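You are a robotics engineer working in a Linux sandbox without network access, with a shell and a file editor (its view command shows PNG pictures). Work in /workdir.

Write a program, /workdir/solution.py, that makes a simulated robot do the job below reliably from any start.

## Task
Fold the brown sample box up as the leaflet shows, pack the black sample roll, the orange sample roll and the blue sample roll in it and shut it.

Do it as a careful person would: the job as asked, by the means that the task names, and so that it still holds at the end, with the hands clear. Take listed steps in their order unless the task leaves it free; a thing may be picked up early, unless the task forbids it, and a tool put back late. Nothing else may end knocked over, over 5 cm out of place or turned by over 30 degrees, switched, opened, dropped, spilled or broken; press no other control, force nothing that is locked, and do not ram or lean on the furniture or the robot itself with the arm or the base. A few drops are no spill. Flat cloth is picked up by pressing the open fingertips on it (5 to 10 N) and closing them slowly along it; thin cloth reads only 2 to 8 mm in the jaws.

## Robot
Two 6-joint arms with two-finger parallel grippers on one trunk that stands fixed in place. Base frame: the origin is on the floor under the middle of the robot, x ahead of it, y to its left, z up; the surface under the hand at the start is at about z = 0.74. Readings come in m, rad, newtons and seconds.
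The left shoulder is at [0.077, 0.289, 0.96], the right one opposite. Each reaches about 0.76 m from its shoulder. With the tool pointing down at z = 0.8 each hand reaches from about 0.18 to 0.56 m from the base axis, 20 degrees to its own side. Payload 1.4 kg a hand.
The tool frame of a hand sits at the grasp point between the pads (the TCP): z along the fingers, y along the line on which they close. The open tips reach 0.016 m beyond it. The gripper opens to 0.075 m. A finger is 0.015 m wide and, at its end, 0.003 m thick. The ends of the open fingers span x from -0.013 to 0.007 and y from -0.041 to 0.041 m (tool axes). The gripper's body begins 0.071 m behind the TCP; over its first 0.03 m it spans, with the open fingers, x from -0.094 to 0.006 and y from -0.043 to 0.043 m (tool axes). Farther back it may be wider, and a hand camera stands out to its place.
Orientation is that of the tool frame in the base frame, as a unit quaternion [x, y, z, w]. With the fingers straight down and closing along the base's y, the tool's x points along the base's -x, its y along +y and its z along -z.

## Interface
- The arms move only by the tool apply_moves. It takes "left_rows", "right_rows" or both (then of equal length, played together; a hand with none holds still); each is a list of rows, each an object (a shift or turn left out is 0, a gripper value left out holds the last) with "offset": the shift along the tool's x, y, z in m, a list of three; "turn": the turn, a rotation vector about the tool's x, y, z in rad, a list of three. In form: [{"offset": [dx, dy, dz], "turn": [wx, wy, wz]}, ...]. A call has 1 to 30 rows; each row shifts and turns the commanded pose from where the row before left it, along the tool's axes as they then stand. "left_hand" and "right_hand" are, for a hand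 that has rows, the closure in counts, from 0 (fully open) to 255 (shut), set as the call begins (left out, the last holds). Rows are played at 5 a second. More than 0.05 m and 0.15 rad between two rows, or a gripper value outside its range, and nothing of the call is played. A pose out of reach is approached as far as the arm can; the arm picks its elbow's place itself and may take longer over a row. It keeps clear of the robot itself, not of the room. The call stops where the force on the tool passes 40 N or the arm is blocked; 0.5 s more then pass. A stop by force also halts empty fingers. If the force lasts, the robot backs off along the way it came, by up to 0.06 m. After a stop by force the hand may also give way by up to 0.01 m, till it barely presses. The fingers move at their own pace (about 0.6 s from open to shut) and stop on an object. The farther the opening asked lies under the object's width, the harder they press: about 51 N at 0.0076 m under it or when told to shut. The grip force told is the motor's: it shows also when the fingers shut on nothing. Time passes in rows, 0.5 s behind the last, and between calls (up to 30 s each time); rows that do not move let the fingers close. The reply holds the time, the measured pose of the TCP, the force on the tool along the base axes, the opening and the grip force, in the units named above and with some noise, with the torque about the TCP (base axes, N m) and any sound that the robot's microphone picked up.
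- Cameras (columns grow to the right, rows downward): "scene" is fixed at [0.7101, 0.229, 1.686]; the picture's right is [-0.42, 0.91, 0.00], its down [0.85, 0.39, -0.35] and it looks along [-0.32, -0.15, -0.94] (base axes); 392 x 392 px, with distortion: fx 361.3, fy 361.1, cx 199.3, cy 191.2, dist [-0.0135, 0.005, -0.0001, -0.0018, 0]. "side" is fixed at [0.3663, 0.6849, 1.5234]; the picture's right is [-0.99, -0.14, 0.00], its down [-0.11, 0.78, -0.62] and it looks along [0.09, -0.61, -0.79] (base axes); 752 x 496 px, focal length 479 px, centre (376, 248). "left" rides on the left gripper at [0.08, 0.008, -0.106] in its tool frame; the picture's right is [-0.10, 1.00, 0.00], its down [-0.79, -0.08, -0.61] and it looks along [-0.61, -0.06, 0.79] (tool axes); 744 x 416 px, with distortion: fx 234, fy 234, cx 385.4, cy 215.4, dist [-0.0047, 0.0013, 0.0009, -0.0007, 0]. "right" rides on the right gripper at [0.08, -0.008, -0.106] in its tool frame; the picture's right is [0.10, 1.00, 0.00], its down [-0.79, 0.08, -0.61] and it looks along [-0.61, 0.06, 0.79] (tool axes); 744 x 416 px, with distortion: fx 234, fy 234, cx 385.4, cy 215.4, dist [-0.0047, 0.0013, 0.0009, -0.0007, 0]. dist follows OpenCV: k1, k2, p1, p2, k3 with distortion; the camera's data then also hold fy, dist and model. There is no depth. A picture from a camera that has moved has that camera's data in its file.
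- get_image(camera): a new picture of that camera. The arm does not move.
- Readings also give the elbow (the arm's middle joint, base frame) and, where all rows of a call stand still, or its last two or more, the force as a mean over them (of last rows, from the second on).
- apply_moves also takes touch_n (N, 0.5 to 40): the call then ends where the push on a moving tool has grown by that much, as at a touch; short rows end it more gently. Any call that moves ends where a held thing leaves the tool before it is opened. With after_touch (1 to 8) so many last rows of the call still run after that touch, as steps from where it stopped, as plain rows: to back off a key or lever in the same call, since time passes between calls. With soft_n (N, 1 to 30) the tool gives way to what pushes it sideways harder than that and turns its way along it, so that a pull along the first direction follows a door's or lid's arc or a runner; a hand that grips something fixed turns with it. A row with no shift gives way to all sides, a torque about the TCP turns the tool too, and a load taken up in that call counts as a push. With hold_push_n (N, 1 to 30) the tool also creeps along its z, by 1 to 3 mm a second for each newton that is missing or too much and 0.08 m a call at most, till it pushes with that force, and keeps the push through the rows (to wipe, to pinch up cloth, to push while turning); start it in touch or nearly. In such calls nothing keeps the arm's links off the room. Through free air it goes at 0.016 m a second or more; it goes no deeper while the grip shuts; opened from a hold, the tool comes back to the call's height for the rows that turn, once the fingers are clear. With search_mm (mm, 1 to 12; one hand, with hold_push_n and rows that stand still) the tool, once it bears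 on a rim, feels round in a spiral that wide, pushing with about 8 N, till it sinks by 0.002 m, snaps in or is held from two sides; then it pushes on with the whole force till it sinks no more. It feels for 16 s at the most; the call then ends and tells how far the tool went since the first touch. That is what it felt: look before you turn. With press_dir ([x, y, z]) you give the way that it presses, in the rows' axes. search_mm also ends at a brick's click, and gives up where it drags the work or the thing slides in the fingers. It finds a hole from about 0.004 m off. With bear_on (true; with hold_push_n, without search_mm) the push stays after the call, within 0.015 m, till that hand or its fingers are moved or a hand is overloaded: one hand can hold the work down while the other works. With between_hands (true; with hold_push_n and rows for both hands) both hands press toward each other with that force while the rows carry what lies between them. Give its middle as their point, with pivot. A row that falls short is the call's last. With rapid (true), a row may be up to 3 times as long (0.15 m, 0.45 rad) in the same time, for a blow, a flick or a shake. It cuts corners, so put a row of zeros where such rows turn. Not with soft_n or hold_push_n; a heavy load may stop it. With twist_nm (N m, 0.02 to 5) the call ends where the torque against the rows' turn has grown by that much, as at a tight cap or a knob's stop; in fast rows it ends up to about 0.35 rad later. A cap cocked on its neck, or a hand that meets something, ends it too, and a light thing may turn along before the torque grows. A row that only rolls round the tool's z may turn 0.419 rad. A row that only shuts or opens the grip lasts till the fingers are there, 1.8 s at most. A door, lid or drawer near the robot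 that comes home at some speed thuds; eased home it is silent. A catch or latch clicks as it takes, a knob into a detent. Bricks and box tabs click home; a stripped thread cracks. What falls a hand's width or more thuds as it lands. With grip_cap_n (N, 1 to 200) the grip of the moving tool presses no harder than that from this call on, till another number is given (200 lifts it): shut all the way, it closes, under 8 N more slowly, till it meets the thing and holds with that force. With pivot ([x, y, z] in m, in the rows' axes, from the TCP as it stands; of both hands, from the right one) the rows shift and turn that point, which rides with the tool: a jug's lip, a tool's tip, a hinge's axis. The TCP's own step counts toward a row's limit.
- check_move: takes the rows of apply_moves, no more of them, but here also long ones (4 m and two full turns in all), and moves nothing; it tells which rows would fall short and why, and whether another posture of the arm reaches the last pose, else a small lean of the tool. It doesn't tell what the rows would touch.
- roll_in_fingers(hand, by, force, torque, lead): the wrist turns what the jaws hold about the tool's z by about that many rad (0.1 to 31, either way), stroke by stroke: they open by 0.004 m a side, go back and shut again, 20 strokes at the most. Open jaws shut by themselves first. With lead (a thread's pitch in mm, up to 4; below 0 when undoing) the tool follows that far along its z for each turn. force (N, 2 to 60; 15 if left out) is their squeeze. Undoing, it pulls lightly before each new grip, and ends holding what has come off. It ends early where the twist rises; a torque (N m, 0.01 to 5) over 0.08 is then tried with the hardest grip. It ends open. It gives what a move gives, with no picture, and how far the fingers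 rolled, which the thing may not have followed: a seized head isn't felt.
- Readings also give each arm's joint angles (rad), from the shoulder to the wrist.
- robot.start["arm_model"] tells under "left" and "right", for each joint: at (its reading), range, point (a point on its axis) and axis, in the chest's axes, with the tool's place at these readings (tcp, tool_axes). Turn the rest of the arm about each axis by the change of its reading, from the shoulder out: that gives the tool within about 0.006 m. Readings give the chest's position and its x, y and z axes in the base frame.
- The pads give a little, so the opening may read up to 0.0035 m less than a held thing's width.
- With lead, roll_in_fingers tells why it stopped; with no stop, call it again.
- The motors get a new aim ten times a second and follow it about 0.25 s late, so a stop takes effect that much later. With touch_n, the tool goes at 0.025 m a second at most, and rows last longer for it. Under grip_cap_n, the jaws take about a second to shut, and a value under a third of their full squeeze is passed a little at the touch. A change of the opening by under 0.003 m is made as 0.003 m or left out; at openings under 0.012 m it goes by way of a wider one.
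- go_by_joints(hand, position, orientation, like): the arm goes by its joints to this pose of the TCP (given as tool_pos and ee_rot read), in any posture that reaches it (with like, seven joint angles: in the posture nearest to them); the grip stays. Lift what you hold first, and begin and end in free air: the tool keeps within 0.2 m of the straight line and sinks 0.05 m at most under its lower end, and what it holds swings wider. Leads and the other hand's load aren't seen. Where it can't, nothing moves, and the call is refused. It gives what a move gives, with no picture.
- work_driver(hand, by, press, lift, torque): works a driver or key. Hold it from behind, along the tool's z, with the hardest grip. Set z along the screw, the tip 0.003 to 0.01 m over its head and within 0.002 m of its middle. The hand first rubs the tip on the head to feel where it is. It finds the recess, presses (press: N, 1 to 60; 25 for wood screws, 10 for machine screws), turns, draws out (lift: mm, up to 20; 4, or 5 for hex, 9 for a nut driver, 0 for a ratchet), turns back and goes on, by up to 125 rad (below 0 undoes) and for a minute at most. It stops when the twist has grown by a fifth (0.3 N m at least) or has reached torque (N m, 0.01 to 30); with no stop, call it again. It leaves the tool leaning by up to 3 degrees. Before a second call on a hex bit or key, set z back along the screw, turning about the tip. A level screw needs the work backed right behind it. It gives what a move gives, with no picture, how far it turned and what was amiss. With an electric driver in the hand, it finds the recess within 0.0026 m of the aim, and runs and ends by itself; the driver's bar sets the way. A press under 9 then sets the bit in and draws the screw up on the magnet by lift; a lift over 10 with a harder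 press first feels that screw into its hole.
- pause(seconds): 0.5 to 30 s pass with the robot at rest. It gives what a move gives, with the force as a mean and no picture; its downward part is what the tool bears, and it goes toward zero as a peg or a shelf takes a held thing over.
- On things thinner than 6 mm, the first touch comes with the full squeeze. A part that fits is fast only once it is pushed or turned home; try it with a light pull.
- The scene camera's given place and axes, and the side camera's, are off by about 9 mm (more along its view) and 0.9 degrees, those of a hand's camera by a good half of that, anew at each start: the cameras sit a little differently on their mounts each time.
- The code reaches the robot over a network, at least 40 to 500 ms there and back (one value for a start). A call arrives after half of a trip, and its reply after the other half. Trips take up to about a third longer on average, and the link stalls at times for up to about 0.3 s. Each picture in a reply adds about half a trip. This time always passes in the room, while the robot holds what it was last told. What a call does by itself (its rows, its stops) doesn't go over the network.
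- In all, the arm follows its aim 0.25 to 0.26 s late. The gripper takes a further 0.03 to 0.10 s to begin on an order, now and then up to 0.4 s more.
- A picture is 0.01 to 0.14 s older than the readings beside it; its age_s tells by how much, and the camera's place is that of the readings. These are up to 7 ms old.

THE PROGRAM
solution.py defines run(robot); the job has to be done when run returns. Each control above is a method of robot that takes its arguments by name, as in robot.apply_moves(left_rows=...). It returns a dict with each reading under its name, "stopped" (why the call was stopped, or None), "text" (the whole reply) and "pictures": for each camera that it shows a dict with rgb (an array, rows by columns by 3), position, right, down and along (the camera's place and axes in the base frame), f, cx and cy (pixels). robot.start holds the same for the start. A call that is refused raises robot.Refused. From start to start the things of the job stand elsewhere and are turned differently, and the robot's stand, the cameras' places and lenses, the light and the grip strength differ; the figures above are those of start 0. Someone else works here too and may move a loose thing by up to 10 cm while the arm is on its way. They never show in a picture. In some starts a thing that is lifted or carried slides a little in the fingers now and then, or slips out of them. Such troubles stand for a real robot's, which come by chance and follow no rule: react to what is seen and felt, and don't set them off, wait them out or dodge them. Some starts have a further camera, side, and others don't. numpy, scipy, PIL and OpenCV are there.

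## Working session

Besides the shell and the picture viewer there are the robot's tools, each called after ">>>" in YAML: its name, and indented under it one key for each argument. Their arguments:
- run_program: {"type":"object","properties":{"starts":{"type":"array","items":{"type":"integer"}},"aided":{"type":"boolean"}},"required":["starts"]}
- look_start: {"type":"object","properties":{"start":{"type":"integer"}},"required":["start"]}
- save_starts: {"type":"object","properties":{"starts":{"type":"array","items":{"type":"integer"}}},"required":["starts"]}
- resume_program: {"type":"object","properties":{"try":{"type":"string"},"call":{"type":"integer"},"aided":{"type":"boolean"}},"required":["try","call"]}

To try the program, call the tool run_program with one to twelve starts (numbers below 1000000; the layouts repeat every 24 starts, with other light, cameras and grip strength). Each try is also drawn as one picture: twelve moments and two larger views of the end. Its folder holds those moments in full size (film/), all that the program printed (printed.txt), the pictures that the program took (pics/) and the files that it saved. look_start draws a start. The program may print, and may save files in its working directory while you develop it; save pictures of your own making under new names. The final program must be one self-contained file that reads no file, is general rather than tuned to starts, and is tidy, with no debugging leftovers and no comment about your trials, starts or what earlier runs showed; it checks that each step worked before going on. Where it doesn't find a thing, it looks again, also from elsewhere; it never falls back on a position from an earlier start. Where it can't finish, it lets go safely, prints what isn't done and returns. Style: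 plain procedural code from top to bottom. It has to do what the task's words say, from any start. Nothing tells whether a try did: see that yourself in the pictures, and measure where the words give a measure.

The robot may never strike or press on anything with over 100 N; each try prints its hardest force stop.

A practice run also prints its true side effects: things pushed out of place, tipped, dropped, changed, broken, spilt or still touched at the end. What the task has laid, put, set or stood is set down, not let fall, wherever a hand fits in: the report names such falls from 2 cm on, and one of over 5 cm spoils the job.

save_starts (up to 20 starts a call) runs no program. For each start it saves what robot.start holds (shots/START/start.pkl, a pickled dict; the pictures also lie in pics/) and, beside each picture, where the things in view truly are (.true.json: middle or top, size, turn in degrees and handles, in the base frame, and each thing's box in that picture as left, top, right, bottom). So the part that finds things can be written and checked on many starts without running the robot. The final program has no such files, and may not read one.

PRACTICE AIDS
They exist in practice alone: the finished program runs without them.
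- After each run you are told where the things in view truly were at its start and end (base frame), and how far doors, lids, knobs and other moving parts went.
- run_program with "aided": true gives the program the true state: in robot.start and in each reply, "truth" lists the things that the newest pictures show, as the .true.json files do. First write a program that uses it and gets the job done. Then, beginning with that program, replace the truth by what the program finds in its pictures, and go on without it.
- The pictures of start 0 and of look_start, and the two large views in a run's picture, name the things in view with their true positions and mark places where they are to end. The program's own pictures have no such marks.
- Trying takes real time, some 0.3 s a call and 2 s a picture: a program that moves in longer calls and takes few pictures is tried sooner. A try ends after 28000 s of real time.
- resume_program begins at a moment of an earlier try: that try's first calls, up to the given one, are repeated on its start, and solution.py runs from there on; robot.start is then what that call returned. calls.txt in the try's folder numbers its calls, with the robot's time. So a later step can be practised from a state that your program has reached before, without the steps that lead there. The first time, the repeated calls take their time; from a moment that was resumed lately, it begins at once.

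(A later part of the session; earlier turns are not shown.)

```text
truly, at the end (base frame, m): brown sample box middle [0.421, 0.03, 0.741], turned 11.0 degrees; black sample roll middle [0.409, 0.061, 0.755], turned -11.0 degrees; brown sample box inside top [0.421, 0.031, 0.743], turned 11.0 degrees; orange sample roll middle [0.453, 0.007, 0.755], turned 161.0 degrees; blue sample roll middle [0.386, -0.01, 0.755], turned 39.0 degrees; brown sample box left back ear middle [0.347, 0.101, 0.76], turned to 89.5 degrees (shut 90.0, open 0.0); brown sample box back wall middle [0.405, 0.115, 0.761], turned to 89.6 degrees (shut 90.0, open 0.0); brown sample box right back ear middle [0.465, 0.123, 0.761], turned to 89.5 degrees (shut 90.0, open 0.0); brown sample box left front ear middle [0.38, -0.063, 0.76], turned to 89.5 degrees (shut 90.0, open 0.0); brown sample box wall top middle [0.437, -0.052, 0.78], turned to 80.9 degrees (shut 90.0, open 0.0); brown sample box front wall middle [0.437, -0.056, 0.761], turned to 89.3 degrees (shut 90.0, open 0.0); brown sample box inner wall middle [0.436, -0.049, 0.762], turned to 97.9 degrees (shut 90.0, open 0.0); brown sample box lid middle [0.42, 0.035, 0.776], turned to 92.7 degrees (shut 90.0, open 0.0); brown sample box left lid wing middle [0.345, 0.019, 0.762], turned to 91.2 degrees (shut 90.0, open 0.0); brown sample box lid flap middle [0.435, -0.045, 0.758], turned to 87.5 degrees (shut 90.0, open 0.0); brown sample box left side middle [0.341, 0.015, 0.761], turned to 89.9 degrees (shut 90.0, open 0.0)
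truly, parts that move: brown sample box inner wall turns from 90 (shut) to 0 (open) degrees: 0 at the start, 0 to 107.6 on the way, 97.9 at the end; brown sample box left side turns from 90 (shut) to 0 (open) degrees: 0 at the start, -0.1 to 148.7 on the way, 89.9 at the end; brown sample box left front ear turns from 90 (shut) to 0 (open) degrees: 0 at the start, -30.8 to 145.3 on the way, 89.5 at the end; brown sample box wall top turns from 90 (shut) to 0 (open) degrees: 0 at the start, 0 to 98.3 on the way, 80.9 at the end; brown sample box left back ear turns from 90 (shut) to 0 (open) degrees: 0 at the start, -31.5 to 150.8 on the way, 89.5 at the end; brown sample box front wall turns from 90 (shut) to 0 (open) degrees: -0 at the start, -0.3 to 90.9 on the way, 89.3 at the end; brown sample box right front ear turns from 90 (shut) to 0 (open) degrees: 0 at the start, -19.8 to 144.6 on the way, 89.5 at the end; brown sample box back wall turns from 90 (shut) to 0 (open) degrees: -0 at the start, -1.7 to 89.6 on the way, 89.6 at the end
END step 15 t1266 LS90 RS89? LFE90 RFE90? LBE90 RBE90 FW89 WT81/78 IW98/100 BW90 LID93 FL88/78 LW91 RW91?/94

start 81: the program ran to its end; ended at 1715 s after 848 calls; force stops 0; side effects: none; picture: runs/072_start81/film.png
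truly, at the start (base frame, m): brown sample box middle [0.455, 0.127, 0.741], turned -16.0 degrees; black sample roll middle [0.492, -0.212, 0.752], turned -70.0 degrees; brown sample box inside top [0.455, 0.129, 0.743], turned -16.0 degrees; orange sample roll middle [0.443, -0.119, 0.752], turned 0.0 degrees; blue sample roll middle [0.344, -0.157, 0.752], turned 34.0 degrees; brown sample box left front ear middle [0.329, 0.051, 0.741], turned to 0.0 degrees (shut 90.0, open 0.0); brown sample box left side middle [0.358, 0.154, 0.741], turned to 0.0 degrees (shut 90.0, open 0.0); brown sample box wall top middle [0.42, 0.004, 0.741], turned to 0.0 degrees (shut 90.0, open 0.0); brown sample box front wall middle [0.426, 0.025, 0.741], turned to -0.0 degrees (shut 90.0, open 0.0); brown sample box inner wall middle [0.414, -0.017, 0.741], turned to 0.0 degrees (shut 90.0, open 0.0); brown sample box left back ear middle [0.386, 0.255, 0.741], turned to 0.0 degrees (shut 90.0, open 0.0); brown sample box right front ear middle [0.523, -0.002, 0.741], turned to 0.0 degrees (shut 90.0, open 0.0); brown sample box back wall middle [0.483, 0.229, 0.741], turned to -0.0 degrees (shut 90.0, open 0.0); brown sample box right side middle [0.552, 0.1, 0.741], turned to 0.0 degrees (shut 90.0, open 0.0); brown sample box left lid wing middle [0.423, 0.353, 0.741], turned to 0.0 degrees (shut 90.0, open 0.0); brown sample box right back ear middle [0.579, 0.202, 0.741], turned to 0.0 degrees (shut 90.0, open 0.0)
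truly, at the end (base frame, m): brown sample box middle [0.438, -0.039, 0.741], turned -13.0 degrees; black sample roll middle [0.44, -0.01, 0.755], turned -93.0 degrees; brown sample box inside top [0.438, -0.037, 0.743], turned -13.0 degrees; orange sample roll middle [0.47, -0.061, 0.755], turned -62.0 degrees; blue sample roll middle [0.396, -0.053, 0.755], turned 52.0 degrees; brown sample box wall top middle [0.419, -0.12, 0.78], turned to 82.6 degrees (shut 90.0, open 0.0); brown sample box left front ear middle [0.363, -0.107, 0.76], turned to 89.5 degrees (shut 90.0, open 0.0); brown sample box front wall middle [0.419, -0.124, 0.761], turned to 89.2 degrees (shut 90.0, open 0.0); brown sample box inner wall middle [0.42, -0.117, 0.762], turned to 96.2 degrees (shut 90.0, open 0.0); brown sample box lid flap middle [0.421, -0.112, 0.758], turned to 84.8 degrees (shut 90.0, open 0.0); brown sample box right front ear middle [0.476, -0.133, 0.761], turned to 89.5 degrees (shut 90.0, open 0.0); brown sample box left back ear middle [0.398, 0.056, 0.76], turned to 89.3 degrees (shut 90.0, open 0.0); brown sample box left side middle [0.359, -0.021, 0.761], turned to 89.8 degrees (shut 90.0, open 0.0); brown sample box left lid wing middle [0.363, -0.017, 0.762], turned to 87.1 degrees (shut 90.0, open 0.0); brown sample box lid middle [0.44, -0.032, 0.776], turned to 94.8 degrees (shut 90.0, open 0.0); brown sample box back wall middle [0.458, 0.046, 0.761], turned to 87.5 degrees (shut 90.0, open 0.0)
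truly, parts that move: brown sample box left front ear turns from 90 (shut) to 0 (open) degrees: 0 at the start, -22.8 to 144.8 on the way, 89.5 at the end; brown sample box left side turns from 90 (shut) to 0 (open) degrees: 0 at the start, 0 to 145.8 on the way, 89.8 at the end; brown sample box wall top turns from 90 (shut) to 0 (open) degrees: 0 at the start, 0 to 98.5 on the way, 82.6 at the end; brown sample box front wall turns from 90 (shut) to 0 (open) degrees: -0 at the start, -0.6 to 91.4 on the way, 89.2 at the end; brown sample box inner wall turns from 90 (shut) to 0 (open) degrees: 0 at the start, 0 to 109.9 on the way, 96.2 at the end; brown sample box left back ear turns from 90 (shut) to 0 (open) degrees: 0 at the start, -23.3 to 152.5 on the way, 89.3 at the end; brown sample box right front ear turns from 90 (shut) to 0 (open) degrees: 0 at the start, -6.4 to 144.1 on the way, 89.5 at the end; brown sample box back wall turns from 90 (shut) to 0 (open) degrees: -0 at the start, -3 to 87.5 on the way, 87.5 at the end
Trouble when trying to move the rolls out of the way: the black roll is not where it should be
Trouble when trying to fold the side walls up: the left hand did not get where it was sent
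To shut the lid did not work at once.
To shut the lid did not work at once.
END step 15 t1715 LS90 RS90? LFE90 RFE90 LBE89/91 RBE89?/90 FW89 WT83/78 IW96/100 BW88 LID95/100 FL85/75 LW87/85 RW87?

start 84: the program ran to its end; ended at 1407 s after 677 calls; force stops 0; side effects: none; picture: runs/072_start84/film.png
truly, at the start (base frame, m): brown sample box middle [0.5, 0.218, 0.741], turned 8.0 degrees; black sample roll middle [0.473, -0.032, 0.752], turned 101.0 degrees; brown sample box inside top [0.5, 0.22, 0.743], turned 8.0 degrees; orange sample roll middle [0.583, -0.149, 0.752], turned -100.0 degrees; blue sample roll middle [0.559, -0.031, 0.752], turned -112.0 degrees; brown sample box left side middle [0.401, 0.204, 0.741], turned to 0.0 degrees (shut 90.0, open 0.0); brown sample box left front ear middle [0.416, 0.098, 0.741], turned to 0.0 degrees (shut 90.0, open 0.0); brown sample box left back ear middle [0.386, 0.308, 0.741], turned to 0.0 degrees (shut 90.0, open 0.0); brown sample box front wall middle [0.515, 0.114, 0.741], turned to -0.0 degrees (shut 90.0, open 0.0); brown sample box wall top middle [0.518, 0.091, 0.741], turned to 0.0 degrees (shut 90.0, open 0.0); brown sample box inner wall middle [0.522, 0.07, 0.741], turned to 0.0 degrees (shut 90.0, open 0.0); brown sample box back wall middle [0.485, 0.323, 0.741], turned to -0.0 degrees (shut 90.0, open 0.0); brown sample box left lid wing middle [0.38, 0.412, 0.741], turned to 0.0 degrees (shut 90.0, open 0.0); brown sample box right side middle [0.6, 0.233, 0.741], turned to 0.0 degrees (shut 90.0, open 0.0); brown sample box lid middle [0.471, 0.423, 0.741], turned to 0.0 degrees (shut 90.0, open 0.0); brown sample box right front ear middle [0.615, 0.127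, 0.741], turned to 0.0 degrees (shut 90.0, open 0.0)
truly, at the end (base frame, m): brown sample box middle [0.429, 0.018, 0.741], turned 4.0 degrees; black sample roll middle [0.431, 0.049, 0.755], turned 122.0 degrees; brown sample box inside top [0.429, 0.019, 0.743], turned 4.0 degrees; orange sample roll middle [0.457, -0.014, 0.755], turned -135.0 degrees; blue sample roll middle [0.396, -0.019, 0.755], turned -127.0 degrees; brown sample box left back ear middle [0.364, 0.097, 0.76], turned to 89.2 degrees (shut 90.0, open 0.0); brown sample box back wall middle [0.423, 0.105, 0.761], turned to 86.7 degrees (shut 90.0, open 0.0); brown sample box left front ear middle [0.377, -0.07, 0.76], turned to 89.5 degrees (shut 90.0, open 0.0); brown sample box wall top middle [0.435, -0.066, 0.78], turned to 81.0 degrees (shut 90.0, open 0.0); brown sample box front wall middle [0.436, -0.069, 0.761], turned to 89.3 degrees (shut 90.0, open 0.0); brown sample box right back ear middle [0.483, 0.105, 0.761], turned to 89.2 degrees (shut 90.0, open 0.0); brown sample box inner wall middle [0.435, -0.062, 0.762], turned to 97.8 degrees (shut 90.0, open 0.0); brown sample box lid flap middle [0.435, -0.057, 0.765], turned to 85.9 degrees (shut 90.0, open 0.0); brown sample box left lid wing middle [0.352, 0.017, 0.765], turned to 90.9 degrees (shut 90.0, open 0.0); brown sample box left side middle [0.348, 0.012, 0.761], turned to 90.1 degrees (shut 90.0, open 0.0); brown sample box right front ear middle [0.493, -0.061, 0.761], turned to 89.5 degrees (shut 90.0, open 0.0)
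truly, parts that move: brown sample box left side turns from 90 (shut) to 0 (open) degrees: 0 at the start, 0 to 149.2 on the way, 90.1 at the end; brown sample box left front ear turns from 90 (shut) to 0 (open) degrees: 0 at the start, -32.9 to 144.9 on the way, 89.5 at the end; brown sample box left back ear turns from 90 (shut) to 0 (open) degrees: 0 at the start, -33.5 to 150 on the way, 89.2 at the end; brown sample box front wall turns from 90 (shut) to 0 (open) degrees: -0 at the start, -1.8 to 90.9 on the way, 89.3 at the end; brown sample box wall top turns from 90 (shut) to 0 (open) degrees: 0 at the start, 0 to 98.5 on the way, 81 at the end; brown sample box inner wall turns from 90 (shut) to 0 (open) degrees: 0 at the start, 0 to 111 on the way, 97.8 at the end; brown sample box back wall turns from 90 (shut) to 0 (open) degrees: -0 at the start, -1.2 to 90.7 on the way, 86.7 at the end; brown sample box left lid wing turns from 90 (shut) to 0 (open) degrees: 0 at the start, 0 to 151.8 on the way, 90.9 at the end
END step 15 t1407 LS90/92 RS89? LFE90 RFE90/91 LBE89/91 RBE89/91 FW89/87 WT81/78 IW98/100 BW87 LID93?/90 FL86/75 LW91/93 RW90?/91

start 85: the program ran to its end; ended at 1366 s after 632 calls; force stops 0; side effects: none; picture: runs/072_start85/film.png
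truly, at the start (base frame, m): brown sample box middle [0.521, 0.204, 0.741], turned 61.0 degrees; black sample roll middle [0.429, -0.016, 0.752], turned -93.0 degrees; brown sample box inside top [0.52, 0.205, 0.743], turned 61.0 degrees; orange sample roll middle [0.578, -0.138, 0.752], turned -8.0 degrees; blue sample roll middle [0.455, -0.232, 0.752], turned -132.0 degrees; brown sample box left back ear middle [0.38, 0.168, 0.741], turned to 0.0 degrees (shut 90.0, open 0.0); brown sample box left lid wing middle [0.294, 0.227, 0.741], turned to 0.0 degrees (shut 90.0, open 0.0); brown sample box left side middle [0.472, 0.117, 0.741], turned to 0.0 degrees (shut 90.0, open 0.0); brown sample box back wall middle [0.429, 0.256, 0.741], turned to -0.0 degrees (shut 90.0, open 0.0); brown sample box lid middle [0.341, 0.306, 0.741], turned to -0.0 degrees (shut 90.0, open 0.0); brown sample box lid flap middle [0.258, 0.353, 0.741], turned to -0.0 degrees (shut 90.0, open 0.0); brown sample box right lid wing middle [0.384, 0.386, 0.741], turned to 0.0 degrees (shut 90.0, open 0.0); brown sample box left front ear middle [0.565, 0.065, 0.741], turned to 0.0 degrees (shut 90.0, open 0.0); brown sample box right back ear middle [0.479, 0.343, 0.741], turned to 0.0 degrees (shut 90.0, open 0.0); brown sample box front wall middle [0.613, 0.153, 0.741], turned to -0.0 degrees (shut 90.0, open 0.0); brown sample box right side middle [0.57, 0.292, 0.741], turned to 0.0 degrees (shut 90.0, open 0.0)
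truly, at the end (base frame, m): brown sample box middle [0.42, 0.037, 0.741], turned 10.0 degrees; black sample roll middle [0.41, 0.07, 0.755], turned -68.0 degrees; brown sample box inside top [0.42, 0.039, 0.743], turned 10.0 degrees; brown sample box left back ear middle [0.347, 0.109, 0.76], turned to 89.2 degrees (shut 90.0, open 0.0); brown sample box back wall middle [0.405, 0.124, 0.761], turned to 86.7 degrees (shut 90.0, open 0.0); brown sample box right back ear middle [0.465, 0.13, 0.76], turned to 89.3 degrees (shut 90.0, open 0.0); brown sample box left front ear middle [0.377, -0.055, 0.76], turned to 89.5 degrees (shut 90.0, open 0.0); brown sample box lid middle [0.419, 0.044, 0.778], turned to 94.1 degrees (shut 90.0, open 0.0); brown sample box left lid wing middle [0.344, 0.029, 0.764], turned to 91.3 degrees (shut 90.0, open 0.0); brown sample box wall top middle [0.435, -0.045, 0.78], turned to 80.8 degrees (shut 90.0, open 0.0); brown sample box left side middle [0.34, 0.023, 0.761], turned to 89.9 degrees (shut 90.0, open 0.0); brown sample box front wall middle [0.435, -0.048, 0.761], turned to 89.3 degrees (shut 90.0, open 0.0); brown sample box inner wall middle [0.434, -0.041, 0.762], turned to 98.0 degrees (shut 90.0, open 0.0); brown sample box lid flap middle [0.433, -0.037, 0.763], turned to 85.3 degrees (shut 90.0, open 0.0); brown sample box right lid wing middle [0.496, 0.055, 0.764], turned to 88.4 degrees (shut 90.0, open 0.0); brown sample box right side middle [0.5, 0.051, 0.761], turned to 89.9 degrees (shut 90.0, open 0.0)
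truly, parts that move: brown sample box left back ear turns from 90 (shut) to 0 (open) degrees: 0 at the start, -27.8 to 152.6 on the way, 89.2 at the end; brown sample box left lid wing turns from 90 (shut) to 0 (open) degrees: 0 at the start, 0 to 152.5 on the way, 91.3 at the end; brown sample box left side turns from 90 (shut) to 0 (open) degrees: 0 at the start, 0 to 147.9 on the way, 89.9 at the end; brown sample box back wall turns from 90 (shut) to 0 (open) degrees: -0 at the start, -1.8 to 86.7 on the way, 86.7 at the end; brown sample box lid turns from 90 (shut) to 0 (open) degrees: -0 at the start, -0.9 to 94.1 on the way, 94.1 at the end; brown sample box lid flap turns from 90 (shut) to 0 (open) degrees: -0 at the start, -13.6 to 131.9 on the way, 85.3 at the end; brown sample box right lid wing turns from 90 (shut) to 0 (open) degrees: 0 at the start, 0 to 147.9 on the way, 88.4 at the end; brown sample box left front ear turns from 90 (shut) to 0 (open) degrees: 0 at the start, -27.8 to 144.9 on the way, 89.5 at the end
END step 15 t1366 LS90 RS90?/93 LFE90 RFE90? LBE89/91 RBE89 FW89 WT81/78 IW98/100 BW87/89 LID94/90 FL85/77 LW91 RW88?

start 86: the program ran to its end; ended at 1346 s after 655 calls; force stops 0; side effects: none; picture: runs/072_start86/film.png
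truly, at the start (base frame, m): brown sample box middle [0.496, 0.073, 0.741], turned 6.0 degrees; black sample roll middle [0.59, -0.169, 0.752], turned 157.0 degrees; brown sample box inside top [0.496, 0.075, 0.743], turned 6.0 degrees; orange sample roll middle [0.405, -0.171, 0.752], turned -105.0 degrees; blue sample roll middle [0.697, -0.119, 0.752], turned -163.0 degrees; brown sample box left back ear middle [0.385, 0.167, 0.741], turned to 0.0 degrees (shut 90.0, open 0.0); brown sample box left front ear middle [0.406, -0.043, 0.741], turned to 0.0 degrees (shut 90.0, open 0.0); brown sample box left side middle [0.396, 0.063, 0.741], turned to 0.0 degrees (shut 90.0, open 0.0); brown sample box inner wall middle [0.511, -0.077, 0.741], turned to 0.0 degrees (shut 90.0, open 0.0); brown sample box wall top middle [0.508, -0.055, 0.741], turned to 0.0 degrees (shut 90.0, open 0.0); brown sample box left lid wing middle [0.384, 0.272, 0.741], turned to 0.0 degrees (shut 90.0, open 0.0); brown sample box front wall middle [0.506, -0.032, 0.741], turned to -0.0 degrees (shut 90.0, open 0.0); brown sample box back wall middle [0.485, 0.178, 0.741], turned to -0.0 degrees (shut 90.0, open 0.0); brown sample box lid middle [0.475, 0.278, 0.741], turned to 0.0 degrees (shut 90.0, open 0.0); brown sample box right front ear middle [0.606, -0.023, 0.741], turned to 0.0 degrees (shut 90.0, open 0.0); brown sample box right back ear middle [0.585, 0.187, 0.741], turned to 0.0 degrees (shut 90.0, open 0.0)
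truly, at the end (base frame, m): brown sample box middle [0.434, -0.029, 0.741], turned 8.0 degrees; black sample roll middle [0.428, 0.003, 0.755], turned 162.0 degrees; brown sample box inside top [0.434, -0.028, 0.743], turned 8.0 degrees; blue sample roll middle [0.401, -0.066, 0.755], turned -154.0 degrees; brown sample box left front ear middle [0.388, -0.12, 0.761], turned to 89.5 degrees (shut 90.0, open 0.0); brown sample box wall top middle [0.446, -0.112, 0.78], turned to 80.5 degrees (shut 90.0, open 0.0); brown sample box front wall middle [0.446, -0.115, 0.761], turned to 89.3 degrees (shut 90.0, open 0.0); brown sample box inner wall middle [0.445, -0.108, 0.762], turned to 98.3 degrees (shut 90.0, open 0.0); brown sample box lid flap middle [0.445, -0.104, 0.767], turned to 86.5 degrees (shut 90.0, open 0.0); brown sample box left back ear middle [0.363, 0.045, 0.76], turned to 89.2 degrees (shut 90.0, open 0.0); brown sample box left side middle [0.353, -0.041, 0.761], turned to 89.6 degrees (shut 90.0, open 0.0); brown sample box back wall middle [0.422, 0.057, 0.761], turned to 86.6 degrees (shut 90.0, open 0.0); brown sample box left lid wing middle [0.358, -0.036, 0.766], turned to 90.9 degrees (shut 90.0, open 0.0); brown sample box right front ear middle [0.503, -0.104, 0.76], turned to 89.5 degrees (shut 90.0, open 0.0); brown sample box right back ear middle [0.482, 0.062, 0.76], turned to 89.2 degrees (shut 90.0, open 0.0); brown sample box lid middle [0.433, -0.022, 0.781], turned to 92.5 degrees (shut 90.0, open 0.0)
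truly, parts that move: brown sample box left back ear turns from 90 (shut) to 0 (open) degrees: 0 at the start, -27.6 to 150.9 on the way, 89.2 at the end; brown sample box left front ear turns from 90 (shut) to 0 (open) degrees: 0 at the start, -27 to 145 on the way, 89.5 at the end; brown sample box left side turns from 90 (shut) to 0 (open) degrees: 0 at the start, -0.1 to 147.3 on the way, 89.6 at the end; brown sample box inner wall turns from 90 (shut) to 0 (open) degrees: 0 at the start, 0 to 109.3 on the way, 98.3 at the end; brown sample box wall top turns from 90 (shut) to 0 (open) degrees: 0 at the start, 0 to 98.4 on the way, 80.5 at the end; brown sample box left lid wing turns from 90 (shut) to 0 (open) degrees: 0 at the start, 0 to 151.9 on the way, 90.9 at the end; brown sample box front wall turns from 90 (shut) to 0 (open) degrees: -0 at the start, -0.8 to 90.9 on the way, 89.3 at the end; brown sample box back wall turns from 90 (shut) to 0 (open) degrees: -0 at the start, -1.3 to 90.7 on the way, 86.6 at the end
END step 15 t1346 LS90 RS90?/92 LFE90 RFE90 LBE89 RBE89 FW89 WT80/79 IW98/100 BW87/90 LID92?/88 FL86/79 LW91 RW92?

start 87: the program ran to its end; ended at 722 s after 390 calls; force stops 0; side effects: none; picture: runs/072_start87/film.png
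truly, at the start (base frame, m): brown sample box middle [0.402, 0.117, 0.741], turned -34.0 degrees; black sample roll middle [0.567, -0.005, 0.752], turned -24.0 degrees; brown sample box inside top [0.403, 0.118, 0.743], turned -34.0 degrees; orange sample roll middle [0.475, -0.162, 0.752], turned -168.0 degrees; blue sample roll middle [0.615, -0.125, 0.752], turned -147.0 degrees; brown sample box left side middle [0.318, 0.173, 0.741], turned to 0.0 degrees (shut 90.0, open 0.0); brown sample box left front ear middle [0.259, 0.085, 0.741], turned to 0.0 degrees (shut 90.0, open 0.0); brown sample box front wall middle [0.343, 0.029, 0.741], turned to -0.0 degrees (shut 90.0, open 0.0); brown sample box inner wall middle [0.318, -0.008, 0.741], turned to 0.0 degrees (shut 90.0, open 0.0); brown sample box wall top middle [0.33, 0.011, 0.741], turned to 0.0 degrees (shut 90.0, open 0.0); brown sample box right front ear middle [0.425, -0.028, 0.741], turned to 0.0 degrees (shut 90.0, open 0.0); brown sample box left back ear middle [0.377, 0.26, 0.741], turned to 0.0 degrees (shut 90.0, open 0.0); brown sample box back wall middle [0.461, 0.205, 0.741], turned to -0.0 degrees (shut 90.0, open 0.0); brown sample box right side middle [0.485, 0.061, 0.741], turned to 0.0 degrees (shut 90.0, open 0.0); brown sample box right back ear middle [0.543, 0.148, 0.741], turned to 0.0 degrees (shut 90.0, open 0.0); brown sample box left lid wing middle [0.443, 0.341, 0.741], turned to 0.0 degrees (shut 90.0, open 0.0)
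truly, at the end (base frame, m): brown sample box middle [0.373, 0.017, 0.742], turned 24.0 degrees; black sample roll middle [0.548, -0.32, 0.752], turned -24.0 degrees; brown sample box inside top [0.373, 0.019, 0.743], turned 24.0 degrees; orange sample roll middle [0.453, -0.32, 0.752], turned -167.0 degrees; blue sample roll middle [0.341, -0.339, 0.752], turned -147.0 degrees; brown sample box lid flap middle [0.252, 0.294, 0.742], turned to 0.1 degrees (shut 90.0, open 0.0); brown sample box right lid wing middle [0.373, 0.245, 0.742], turned to 0.6 degrees (shut 90.0, open 0.0); brown sample box lid middle [0.291, 0.206, 0.741], turned to 0.0 degrees (shut 90.0, open 0.0); brown sample box left lid wing middle [0.206, 0.172, 0.742], turned to 1.3 degrees (shut 90.0, open 0.0); brown sample box right back ear middle [0.395, 0.119, 0.762], turned to 87.6 degrees (shut 90.0, open 0.0); brown sample box back wall middle [0.331, 0.114, 0.742], turned to -0.0 degrees (shut 90.0, open 0.0); brown sample box left back ear middle [0.283, 0.069, 0.762], turned to 88.6 degrees (shut 90.0, open 0.0); brown sample box left front ear middle [0.352, -0.085, 0.763], turned to 86.0 degrees (shut 90.0, open 0.0); brown sample box inner wall middle [0.434, -0.12, 0.742], turned to 0.2 degrees (shut 90.0, open 0.0); brown sample box wall top middle [0.425, -0.1, 0.742], turned to 1.2 degrees (shut 90.0, open 0.0); brown sample box front wall middle [0.416, -0.08, 0.742], turned to 0.0 degrees (shut 90.0, open 0.0)
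truly, parts that move: brown sample box left side turns from 90 (shut) to 0 (open) degrees: 0 at the start, 0 to 141 on the way, 84.2 at the end; brown sample box left front ear turns from 90 (shut) to 0 (open) degrees: 0 at the start, -10.4 to 144.3 on the way, 86 at the end; brown sample box front wall turns from 90 (shut) to 0 (open) degrees: -0 at the start, -1.8 to 2.9 on the way, 0 at the end; brown sample box inner wall turns from 90 (shut) to 0 (open) degrees: 0 at the start, 0 to 0.2 on the way, 0.2 at the end; brown sample box wall top turns from 90 (shut) to 0 (open) degrees: 0 at the start, 0 to 1.6 on the way, 1.2 at the end; brown sample box right front ear turns from 90 (shut) to 0 (open) degrees: 0 at the start, -48.2 to 0 on the way, -25.3 at the end; brown sample box left back ear turns from 90 (shut) to 0 (open) degrees: 0 at the start, -10.8 to 150.4 on the way, 88.6 at the end; brown sample box back wall turns from 90 (shut) to 0 (open) degrees: -0 at the start, -1.5 to 14.5 on the way, -0 at the end
Trouble when trying to fold the front ears in: the right hand did not get where it was sent
Trouble when trying to fold the front ears in: the right hand did not get where it was sent
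Trouble when trying to fold the front ears in: the right hand did not get where it was sent
Trouble when trying to fold the front ears in: the right hand did not get where it was sent
Trouble when trying to fold the front ears in: the right hand did not get where it was sent
The job is not done: I could not fold the front ears in, nor any step after that.
END step 5 t722 LS84? RS87? LFE86 RFE-25? LBE89 RBE88 FW0/3

start 89: the program ran to its end; ended at 1241 s after 662 calls; force stops 0; side effects: none; picture: runs/072_start89/film.png
truly, at the start (base frame, m): brown sample box middle [0.454, 0.226, 0.741], turned -16.0 degrees; black sample roll middle [0.603, -0.225, 0.752], turned 126.0 degrees; brown sample box inside top [0.454, 0.228, 0.743], turned -16.0 degrees; orange sample roll middle [0.367, -0.092, 0.752], turned 34.0 degrees; blue sample roll middle [0.473, -0.043, 0.752], turned 19.0 degrees; brown sample box left side middle [0.357, 0.254, 0.741], turned to 0.0 degrees (shut 90.0, open 0.0); brown sample box left front ear middle [0.327, 0.152, 0.741], turned to 0.0 degrees (shut 90.0, open 0.0); brown sample box front wall middle [0.424, 0.124, 0.741], turned to -0.0 degrees (shut 90.0, open 0.0); brown sample box left back ear middle [0.387, 0.355, 0.741], turned to 0.0 degrees (shut 90.0, open 0.0); brown sample box wall top middle [0.418, 0.103, 0.741], turned to 0.0 degrees (shut 90.0, open 0.0); brown sample box inner wall middle [0.411, 0.082, 0.741], turned to 0.0 degrees (shut 90.0, open 0.0); brown sample box back wall middle [0.483, 0.327, 0.741], turned to -0.0 degrees (shut 90.0, open 0.0); brown sample box right side middle [0.55, 0.198, 0.741], turned to 0.0 degrees (shut 90.0, open 0.0); brown sample box right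 front ear middle [0.52, 0.095, 0.741], turned to 0.0 degrees (shut 90.0, open 0.0); brown sample box left lid wing middle [0.425, 0.452, 0.741], turned to 0.0 degrees (shut 90.0, open 0.0); brown sample box right back ear middle [0.579, 0.299, 0.741], turned to 0.0 degrees (shut 90.0, open 0.0)
truly, at the end (base frame, m): brown sample box middle [0.406, 0.0, 0.741], turned 4.0 degrees; brown sample box inside top [0.406, 0.002, 0.743], turned 4.0 degrees; orange sample roll middle [0.429, -0.032, 0.755], turned 37.0 degrees; blue sample roll middle [0.369, -0.033, 0.755], turned 22.0 degrees; brown sample box left front ear middle [0.354, -0.087, 0.76], turned to 89.5 degrees (shut 90.0, open 0.0); brown sample box left back ear middle [0.341, 0.079, 0.76], turned to 89.5 degrees (shut 90.0, open 0.0); brown sample box wall top middle [0.412, -0.084, 0.78], turned to 82.9 degrees (shut 90.0, open 0.0); brown sample box back wall middle [0.4, 0.087, 0.761], turned to 86.9 degrees (shut 90.0, open 0.0); brown sample box front wall middle [0.412, -0.087, 0.761], turned to 89.2 degrees (shut 90.0, open 0.0); brown sample box inner wall middle [0.412, -0.08, 0.762], turned to 96.0 degrees (shut 90.0, open 0.0); brown sample box lid flap middle [0.411, -0.075, 0.759], turned to 84.3 degrees (shut 90.0, open 0.0); brown sample box right back ear middle [0.46, 0.087, 0.76], turned to 89.3 degrees (shut 90.0, open 0.0); brown sample box right front ear middle [0.47, -0.079, 0.76], turned to 89.5 degrees (shut 90.0, open 0.0); brown sample box left side middle [0.325, -0.006, 0.761], turned to 90.5 degrees (shut 90.0, open 0.0); brown sample box left lid wing middle [0.329, -0.001, 0.762], turned to 90.8 degrees (shut 90.0, open 0.0); brown sample box lid middle [0.405, 0.007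, 0.777], turned to 95.1 degrees (shut 90.0, open 0.0)
truly, parts that move: brown sample box left side turns from 90 (shut) to 0 (open) degrees: 0 at the start, 0 to 149.6 on the way, 90.5 at the end; brown sample box left front ear turns from 90 (shut) to 0 (open) degrees: 0 at the start, -34.5 to 143.8 on the way, 89.5 at the end; brown sample box front wall turns from 90 (shut) to 0 (open) degrees: -0 at the start, -1.7 to 90.9 on the way, 89.2 at the end; brown sample box left back ear turns from 90 (shut) to 0 (open) degrees: 0 at the start, -35.2 to 150.7 on the way, 89.5 at the end; brown sample box wall top turns from 90 (shut) to 0 (open) degrees: 0 at the start, 0 to 98.6 on the way, 82.9 at the end; brown sample box inner wall turns from 90 (shut) to 0 (open) degrees: 0 at the start, 0 to 109.4 on the way, 96 at the end; brown sample box back wall turns from 90 (shut) to 0 (open) degrees: -0 at the start, -0.5 to 90.6 on the way, 86.9 at the end; brown sample box right side turns from 90 (shut) to 0 (open) degrees: 0 at the start, 0 to 147.8 on the way, 89.9 at the end
END step 15 t1241 LS90 RS90? LFE90 RFE90 LBE90/91 RBE89 FW89 WT83/78 IW96/100 BW87/90 LID95?/88 FL84/69 LW91 RW91?/93

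start 90: the program ran to its end; ended at 1252 s after 664 calls; force stops 0; side effects: none; picture: runs/072_start90/film.png
truly, at the start (base frame, m): brown sample box middle [0.45, 0.085, 0.741], turned 36.0 degrees; black sample roll middle [0.494, -0.191, 0.752], turned 170.0 degrees; brown sample box inside top [0.449, 0.086, 0.743], turned 36.0 degrees; orange sample roll middle [0.598, -0.324, 0.752], turned 164.0 degrees; blue sample roll middle [0.716, -0.135, 0.752], turned -98.0 degrees; brown sample box left back ear middle [0.307, 0.111, 0.741], turned to 0.0 degrees (shut 90.0, open 0.0); brown sample box left side middle [0.369, 0.026, 0.741], turned to 0.0 degrees (shut 90.0, open 0.0); brown sample box left front ear middle [0.432, -0.06, 0.741], turned to 0.0 degrees (shut 90.0, open 0.0); brown sample box left lid wing middle [0.253, 0.2, 0.741], turned to 0.0 degrees (shut 90.0, open 0.0); brown sample box back wall middle [0.388, 0.171, 0.741], turned to -0.0 degrees (shut 90.0, open 0.0); brown sample box lid middle [0.329, 0.252, 0.741], turned to 0.0 degrees (shut 90.0, open 0.0); brown sample box front wall middle [0.513, 0.0, 0.741], turned to -0.0 degrees (shut 90.0, open 0.0); brown sample box wall top middle [0.526, -0.018, 0.741], turned to -0.0 degrees (shut 90.0, open 0.0); brown sample box inner wall middle [0.539, -0.036, 0.741], turned to 0.0 degrees (shut 90.0, open 0.0); brown sample box right back ear middle [0.469, 0.229, 0.741], turned to 0.0 degrees (shut 90.0, open 0.0); brown sample box lid flap middle [0.272, 0.329, 0.741], turned to 0.0 degrees (shut 90.0, open 0.0)
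truly, at the end (base frame, m): brown sample box middle [0.404, -0.005, 0.741], turned 4.0 degrees; black sample roll middle [0.397, 0.027, 0.755], turned -178.0 degrees; brown sample box inside top [0.404, -0.003, 0.743], turned 4.0 degrees; orange sample roll middle [0.427, -0.039, 0.755], turned 166.0 degrees; blue sample roll middle [0.362, -0.042, 0.755], turned -94.0 degrees; brown sample box left front ear middle [0.352, -0.093, 0.761], turned to 89.5 degrees (shut 90.0, open 0.0); brown sample box wall top middle [0.41, -0.088, 0.78], turned to 80.8 degrees (shut 90.0, open 0.0); brown sample box left back ear middle [0.338, 0.074, 0.761], turned to 89.2 degrees (shut 90.0, open 0.0); brown sample box front wall middle [0.41, -0.092, 0.761], turned to 89.3 degrees (shut 90.0, open 0.0); brown sample box lid flap middle [0.409, -0.08, 0.771], turned to 87.2 degrees (shut 90.0, open 0.0); brown sample box back wall middle [0.397, 0.082, 0.761], turned to 86.4 degrees (shut 90.0, open 0.0); brown sample box inner wall middle [0.41, -0.085, 0.762], turned to 98.0 degrees (shut 90.0, open 0.0); brown sample box right back ear middle [0.457, 0.083, 0.76], turned to 89.2 degrees (shut 90.0, open 0.0); brown sample box right front ear middle [0.468, -0.084, 0.76], turned to 89.5 degrees (shut 90.0, open 0.0); brown sample box left side middle [0.322, -0.011, 0.761], turned to 89.3 degrees (shut 90.0, open 0.0); brown sample box left lid wing middle [0.327, -0.007, 0.769], turned to 91.0 degrees (shut 90.0, open 0.0)
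truly, parts that move: brown sample box left back ear turns from 90 (shut) to 0 (open) degrees: 0 at the start, -23.6 to 151 on the way, 89.2 at the end; brown sample box left side turns from 90 (shut) to 0 (open) degrees: 0 at the start, -0.1 to 145.9 on the way, 89.3 at the end; brown sample box left front ear turns from 90 (shut) to 0 (open) degrees: 0 at the start, -23.1 to 144.7 on the way, 89.5 at the end; brown sample box left lid wing turns from 90 (shut) to 0 (open) degrees: 0 at the start, 0 to 152.1 on the way, 91 at the end; brown sample box back wall turns from 90 (shut) to 0 (open) degrees: -0 at the start, -1.4 to 90.7 on the way, 86.4 at the end; brown sample box lid turns from 90 (shut) to 0 (open) degrees: 0 at the start, -0.6 to 93.1 on the way, 91.2 at the end; brown sample box front wall turns from 90 (shut) to 0 (open) degrees: -0 at the start, -0.7 to 90.8 on the way, 89.3 at the end; brown sample box wall top turns from 90 (shut) to 0 (open) degrees: -0 at the start, -0 to 98.7 on the way, 80.8 at the end
Trouble when trying to pack the black roll: stopped in row 5 (right hand): the held thing left the tool; the commanded pose is now the measured one
END step 15 t1252 LS89 RS90?/92 LFE90 RFE90 LBE89 RBE89 FW89 WT81/78 IW98/100 BW86 LID91? FL87/81 LW91 RW91?/93

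start 91: the program ran to its end; ended at 903 s after 463 calls; force stops 1, the hardest at 42 N; side effects: none; picture: runs/072_start91/film.png
truly, at the start (base frame, m): brown sample box middle [0.418, 0.223, 0.741], turned -8.0 degrees; black sample roll middle [0.402, -0.197, 0.752], turned 15.0 degrees; brown sample box inside top [0.418, 0.225, 0.743], turned -8.0 degrees; orange sample roll middle [0.326, -0.021, 0.752], turned -125.0 degrees; blue sample roll middle [0.526, -0.144, 0.752], turned 67.0 degrees; brown sample box left front ear middle [0.304, 0.131, 0.741], turned to 0.0 degrees (shut 90.0, open 0.0); brown sample box left side middle [0.318, 0.237, 0.741], turned to 0.0 degrees (shut 90.0, open 0.0); brown sample box front wall middle [0.403, 0.118, 0.741], turned to -0.0 degrees (shut 90.0, open 0.0); brown sample box wall top middle [0.4, 0.096, 0.741], turned to 0.0 degrees (shut 90.0, open 0.0); brown sample box inner wall middle [0.397, 0.074, 0.741], turned to 0.0 degrees (shut 90.0, open 0.0); brown sample box left back ear middle [0.333, 0.341, 0.741], turned to 0.0 degrees (shut 90.0, open 0.0); brown sample box back wall middle [0.433, 0.328, 0.741], turned to -0.0 degrees (shut 90.0, open 0.0); brown sample box right front ear middle [0.502, 0.103, 0.741], turned to 0.0 degrees (shut 90.0, open 0.0); brown sample box right side middle [0.518, 0.209, 0.741], turned to 0.0 degrees (shut 90.0, open 0.0); brown sample box right back ear middle [0.532, 0.313, 0.741], turned to 0.0 degrees (shut 90.0, open 0.0); brown sample box left lid wing middle [0.357, 0.443, 0.741], turned to 0.0 degrees (shut 90.0, open 0.0)
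truly, at the end (base frame, m): brown sample box middle [0.384, 0.062, 0.742], turned 17.0 degrees; black sample roll middle [0.435, -0.32, 0.752], turned 16.0 degrees; brown sample box inside top [0.383, 0.063, 0.743], turned 17.0 degrees; orange sample roll middle [0.334, -0.321, 0.752], turned -125.0 degrees; blue sample roll middle [0.538, -0.314, 0.752], turned 66.0 degrees; brown sample box lid flap middle [0.294, 0.35, 0.742], turned to 0.5 degrees (shut 90.0, open 0.0); brown sample box lid middle [0.322, 0.259, 0.741], turned to 0.0 degrees (shut 90.0, open 0.0); brown sample box left lid wing middle [0.234, 0.234, 0.742], turned to 1.3 degrees (shut 90.0, open 0.0); brown sample box right lid wing middle [0.409, 0.288, 0.742], turned to 0.7 degrees (shut 90.0, open 0.0); brown sample box back wall middle [0.352, 0.163, 0.742], turned to -0.0 degrees (shut 90.0, open 0.0); brown sample box left back ear middle [0.299, 0.124, 0.764], turned to 86.9 degrees (shut 90.0, open 0.0); brown sample box right back ear middle [0.416, 0.16, 0.761], turned to 88.1 degrees (shut 90.0, open 0.0); brown sample box inner wall middle [0.427, -0.078, 0.762], turned to 1.2 degrees (shut 90.0, open 0.0); brown sample box left front ear middle [0.351, -0.044, 0.764], turned to 69.1 degrees (shut 90.0, open 0.0); brown sample box left side middle [0.303, 0.037, 0.76], turned to 80.9 degrees (shut 90.0, open 0.0); brown sample box right side middle [0.462, 0.086, 0.761], turned to 89.0 degrees (shut 90.0, open 0.0)
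truly, parts that move: brown sample box left front ear turns from 90 (shut) to 0 (open) degrees: 0 at the start, -32.2 to 143.5 on the way, 69.1 at the end; brown sample box left side turns from 90 (shut) to 0 (open) degrees: 0 at the start, 0 to 149 on the way, 80.9 at the end; brown sample box front wall turns from 90 (shut) to 0 (open) degrees: -0 at the start, -0.9 to 54.1 on the way, 18.2 at the end; brown sample box wall top turns from 90 (shut) to 0 (open) degrees: 0 at the start, 0 to 2.6 on the way, 1 at the end; brown sample box inner wall turns from 90 (shut) to 0 (open) degrees: 0 at the start, 0 to 1.4 on the way, 1.2 at the end; brown sample box left back ear turns from 90 (shut) to 0 (open) degrees: 0 at the start, -32.8 to 146 on the way, 86.9 at the end; brown sample box back wall turns from 90 (shut) to 0 (open) degrees: -0 at the start, -2.7 to 13.4 on the way, -0 at the end; brown sample box right front ear turns from 90 (shut) to 0 (open) degrees: 0 at the start, -30.5 to 145.4 on the way, 84.9 at the end
Trouble when trying to roll the inner wall over: stopped in row 11 (left hand): the force on the tool passed its limit at 42 N (the readings are from 
Trouble when trying to roll the inner wall over: the pinch did not bring the inner wall to the front wall
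Trouble when trying to roll the inner wall over: the pinch did not bring the inner wall to the front wall
Trouble when trying to raise the back wall: the fingers shut on nothing
Trouble when trying to raise the back wall: the box is not where it should be
Trouble when trying to raise the back wall: the fingers shut on nothing
Trouble when trying to raise the back wall: the fingers shut on nothing
Trouble when trying to raise the back wall: the fingers shut on nothing
The job is not done: I could not raise the back wall, nor any step after that.
END step 8 t903 LS81 RS89 LFE69/90 RFE85?/90 LBE87 RBE88 FW18?/90 WT1?/79 IW1/100 BW-0/4 LID0/-4

start 94: the program ran to its end; ended at 1587 s after 764 calls; force stops 0; side effects: none; picture: runs/072_start94/film.png
truly, at the start (base frame, m): brown sample box middle [0.448, 0.253, 0.741], turned -10.0 degrees; black sample roll middle [0.418, -0.107, 0.752], turned -78.0 degrees; brown sample box inside top [0.448, 0.254, 0.743], turned -10.0 degrees; orange sample roll middle [0.461, -0.012, 0.752], turned 64.0 degrees; blue sample roll middle [0.56, -0.064, 0.752], turned -20.0 degrees; brown sample box left front ear middle [0.33, 0.166, 0.741], turned to 0.0 degrees (shut 90.0, open 0.0); brown sample box left side middle [0.349, 0.271, 0.741], turned to 0.0 degrees (shut 90.0, open 0.0); brown sample box front wall middle [0.429, 0.149, 0.741], turned to -0.0 degrees (shut 90.0, open 0.0); brown sample box wall top middle [0.425, 0.127, 0.741], turned to 0.0 degrees (shut 90.0, open 0.0); brown sample box inner wall middle [0.421, 0.105, 0.741], turned to 0.0 degrees (shut 90.0, open 0.0); brown sample box right front ear middle [0.528, 0.13, 0.741], turned to 0.0 degrees (shut 90.0, open 0.0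); brown sample box left back ear middle [0.368, 0.374, 0.741], turned to 0.0 degrees (shut 90.0, open 0.0); brown sample box right side middle [0.547, 0.235, 0.741], turned to 0.0 degrees (shut 90.0, open 0.0); brown sample box back wall middle [0.467, 0.357, 0.741], turned to -0.0 degrees (shut 90.0, open 0.0); brown sample box right back ear middle [0.565, 0.338, 0.741], turned to 0.0 degrees (shut 90.0, open 0.0); brown sample box left lid wing middle [0.395, 0.475, 0.741], turned to 0.0 degrees (shut 90.0, open 0.0)
truly, at the end (base frame, m): brown sample box middle [0.432, 0.011, 0.741], turned 10.0 degrees; brown sample box inside top [0.431, 0.013, 0.743], turned 10.0 degrees; orange sample roll middle [0.46, -0.017, 0.755], turned 80.0 degrees; blue sample roll middle [0.406, -0.01, 0.755], turned -67.0 degrees; brown sample box left back ear middle [0.358, 0.083, 0.76], turned to 89.3 degrees (shut 90.0, open 0.0); brown sample box left front ear middle [0.389, -0.081, 0.76], turned to 89.5 degrees (shut 90.0, open 0.0); brown sample box back wall middle [0.416, 0.097, 0.761], turned to 86.9 degrees (shut 90.0, open 0.0); brown sample box wall top middle [0.446, -0.071, 0.78], turned to 81.6 degrees (shut 90.0, open 0.0); brown sample box right back ear middle [0.476, 0.104, 0.761], turned to 89.2 degrees (shut 90.0, open 0.0); brown sample box front wall middle [0.447, -0.074, 0.761], turned to 89.3 degrees (shut 90.0, open 0.0); brown sample box inner wall middle [0.446, -0.067, 0.762], turned to 97.2 degrees (shut 90.0, open 0.0); brown sample box lid flap middle [0.445, -0.063, 0.758], turned to 84.1 degrees (shut 90.0, open 0.0); brown sample box left side middle [0.351, -0.003, 0.761], turned to 89.8 degrees (shut 90.0, open 0.0); brown sample box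 left lid wing middle [0.354, 0.002, 0.762], turned to 87.1 degrees (shut 90.0, open 0.0); brown sample box right front ear middle [0.504, -0.061, 0.761], turned to 89.5 degrees (shut 90.0, open 0.0); brown sample box lid middle [0.43, 0.018, 0.776], turned to 95.4 degrees (shut 90.0, open 0.0)
truly, parts that move: brown sample box left front ear turns from 90 (shut) to 0 (open) degrees: 0 at the start, -27.8 to 143.9 on the way, 89.5 at the end; brown sample box left side turns from 90 (shut) to 0 (open) degrees: 0 at the start, -0.1 to 147.9 on the way, 89.8 at the end; brown sample box front wall turns from 90 (shut) to 0 (open) degrees: -0 at the start, -0.7 to 90.8 on the way, 89.3 at the end; brown sample box wall top turns from 90 (shut) to 0 (open) degrees: 0 at the start, 0 to 98.6 on the way, 81.6 at the end; brown sample box inner wall turns from 90 (shut) to 0 (open) degrees: 0 at the start, 0 to 111.5 on the way, 97.2 at the end; brown sample box right front ear turns from 90 (shut) to 0 (open) degrees: 0 at the start, -24 to 144.2 on the way, 89.5 at the end; brown sample box left back ear turns from 90 (shut) to 0 (open) degrees: 0 at the start, -27.8 to 150.9 on the way, 89.3 at the end; brown sample box right side turns from 90 (shut) to 0 (open) degrees: 0 at the start, 0 to 146.2 on the way, 89.5 at the end
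To raise the back wall did not work at once.
To shut the lid did not work at once.
END step 15 t1586 LS90 RS90? LFE90 RFE90 LBE89/92 RBE89 FW89 WT82/78 IW97/100 BW87 LID95?/92 FL84/79 LW87/89 RW92?/95
```

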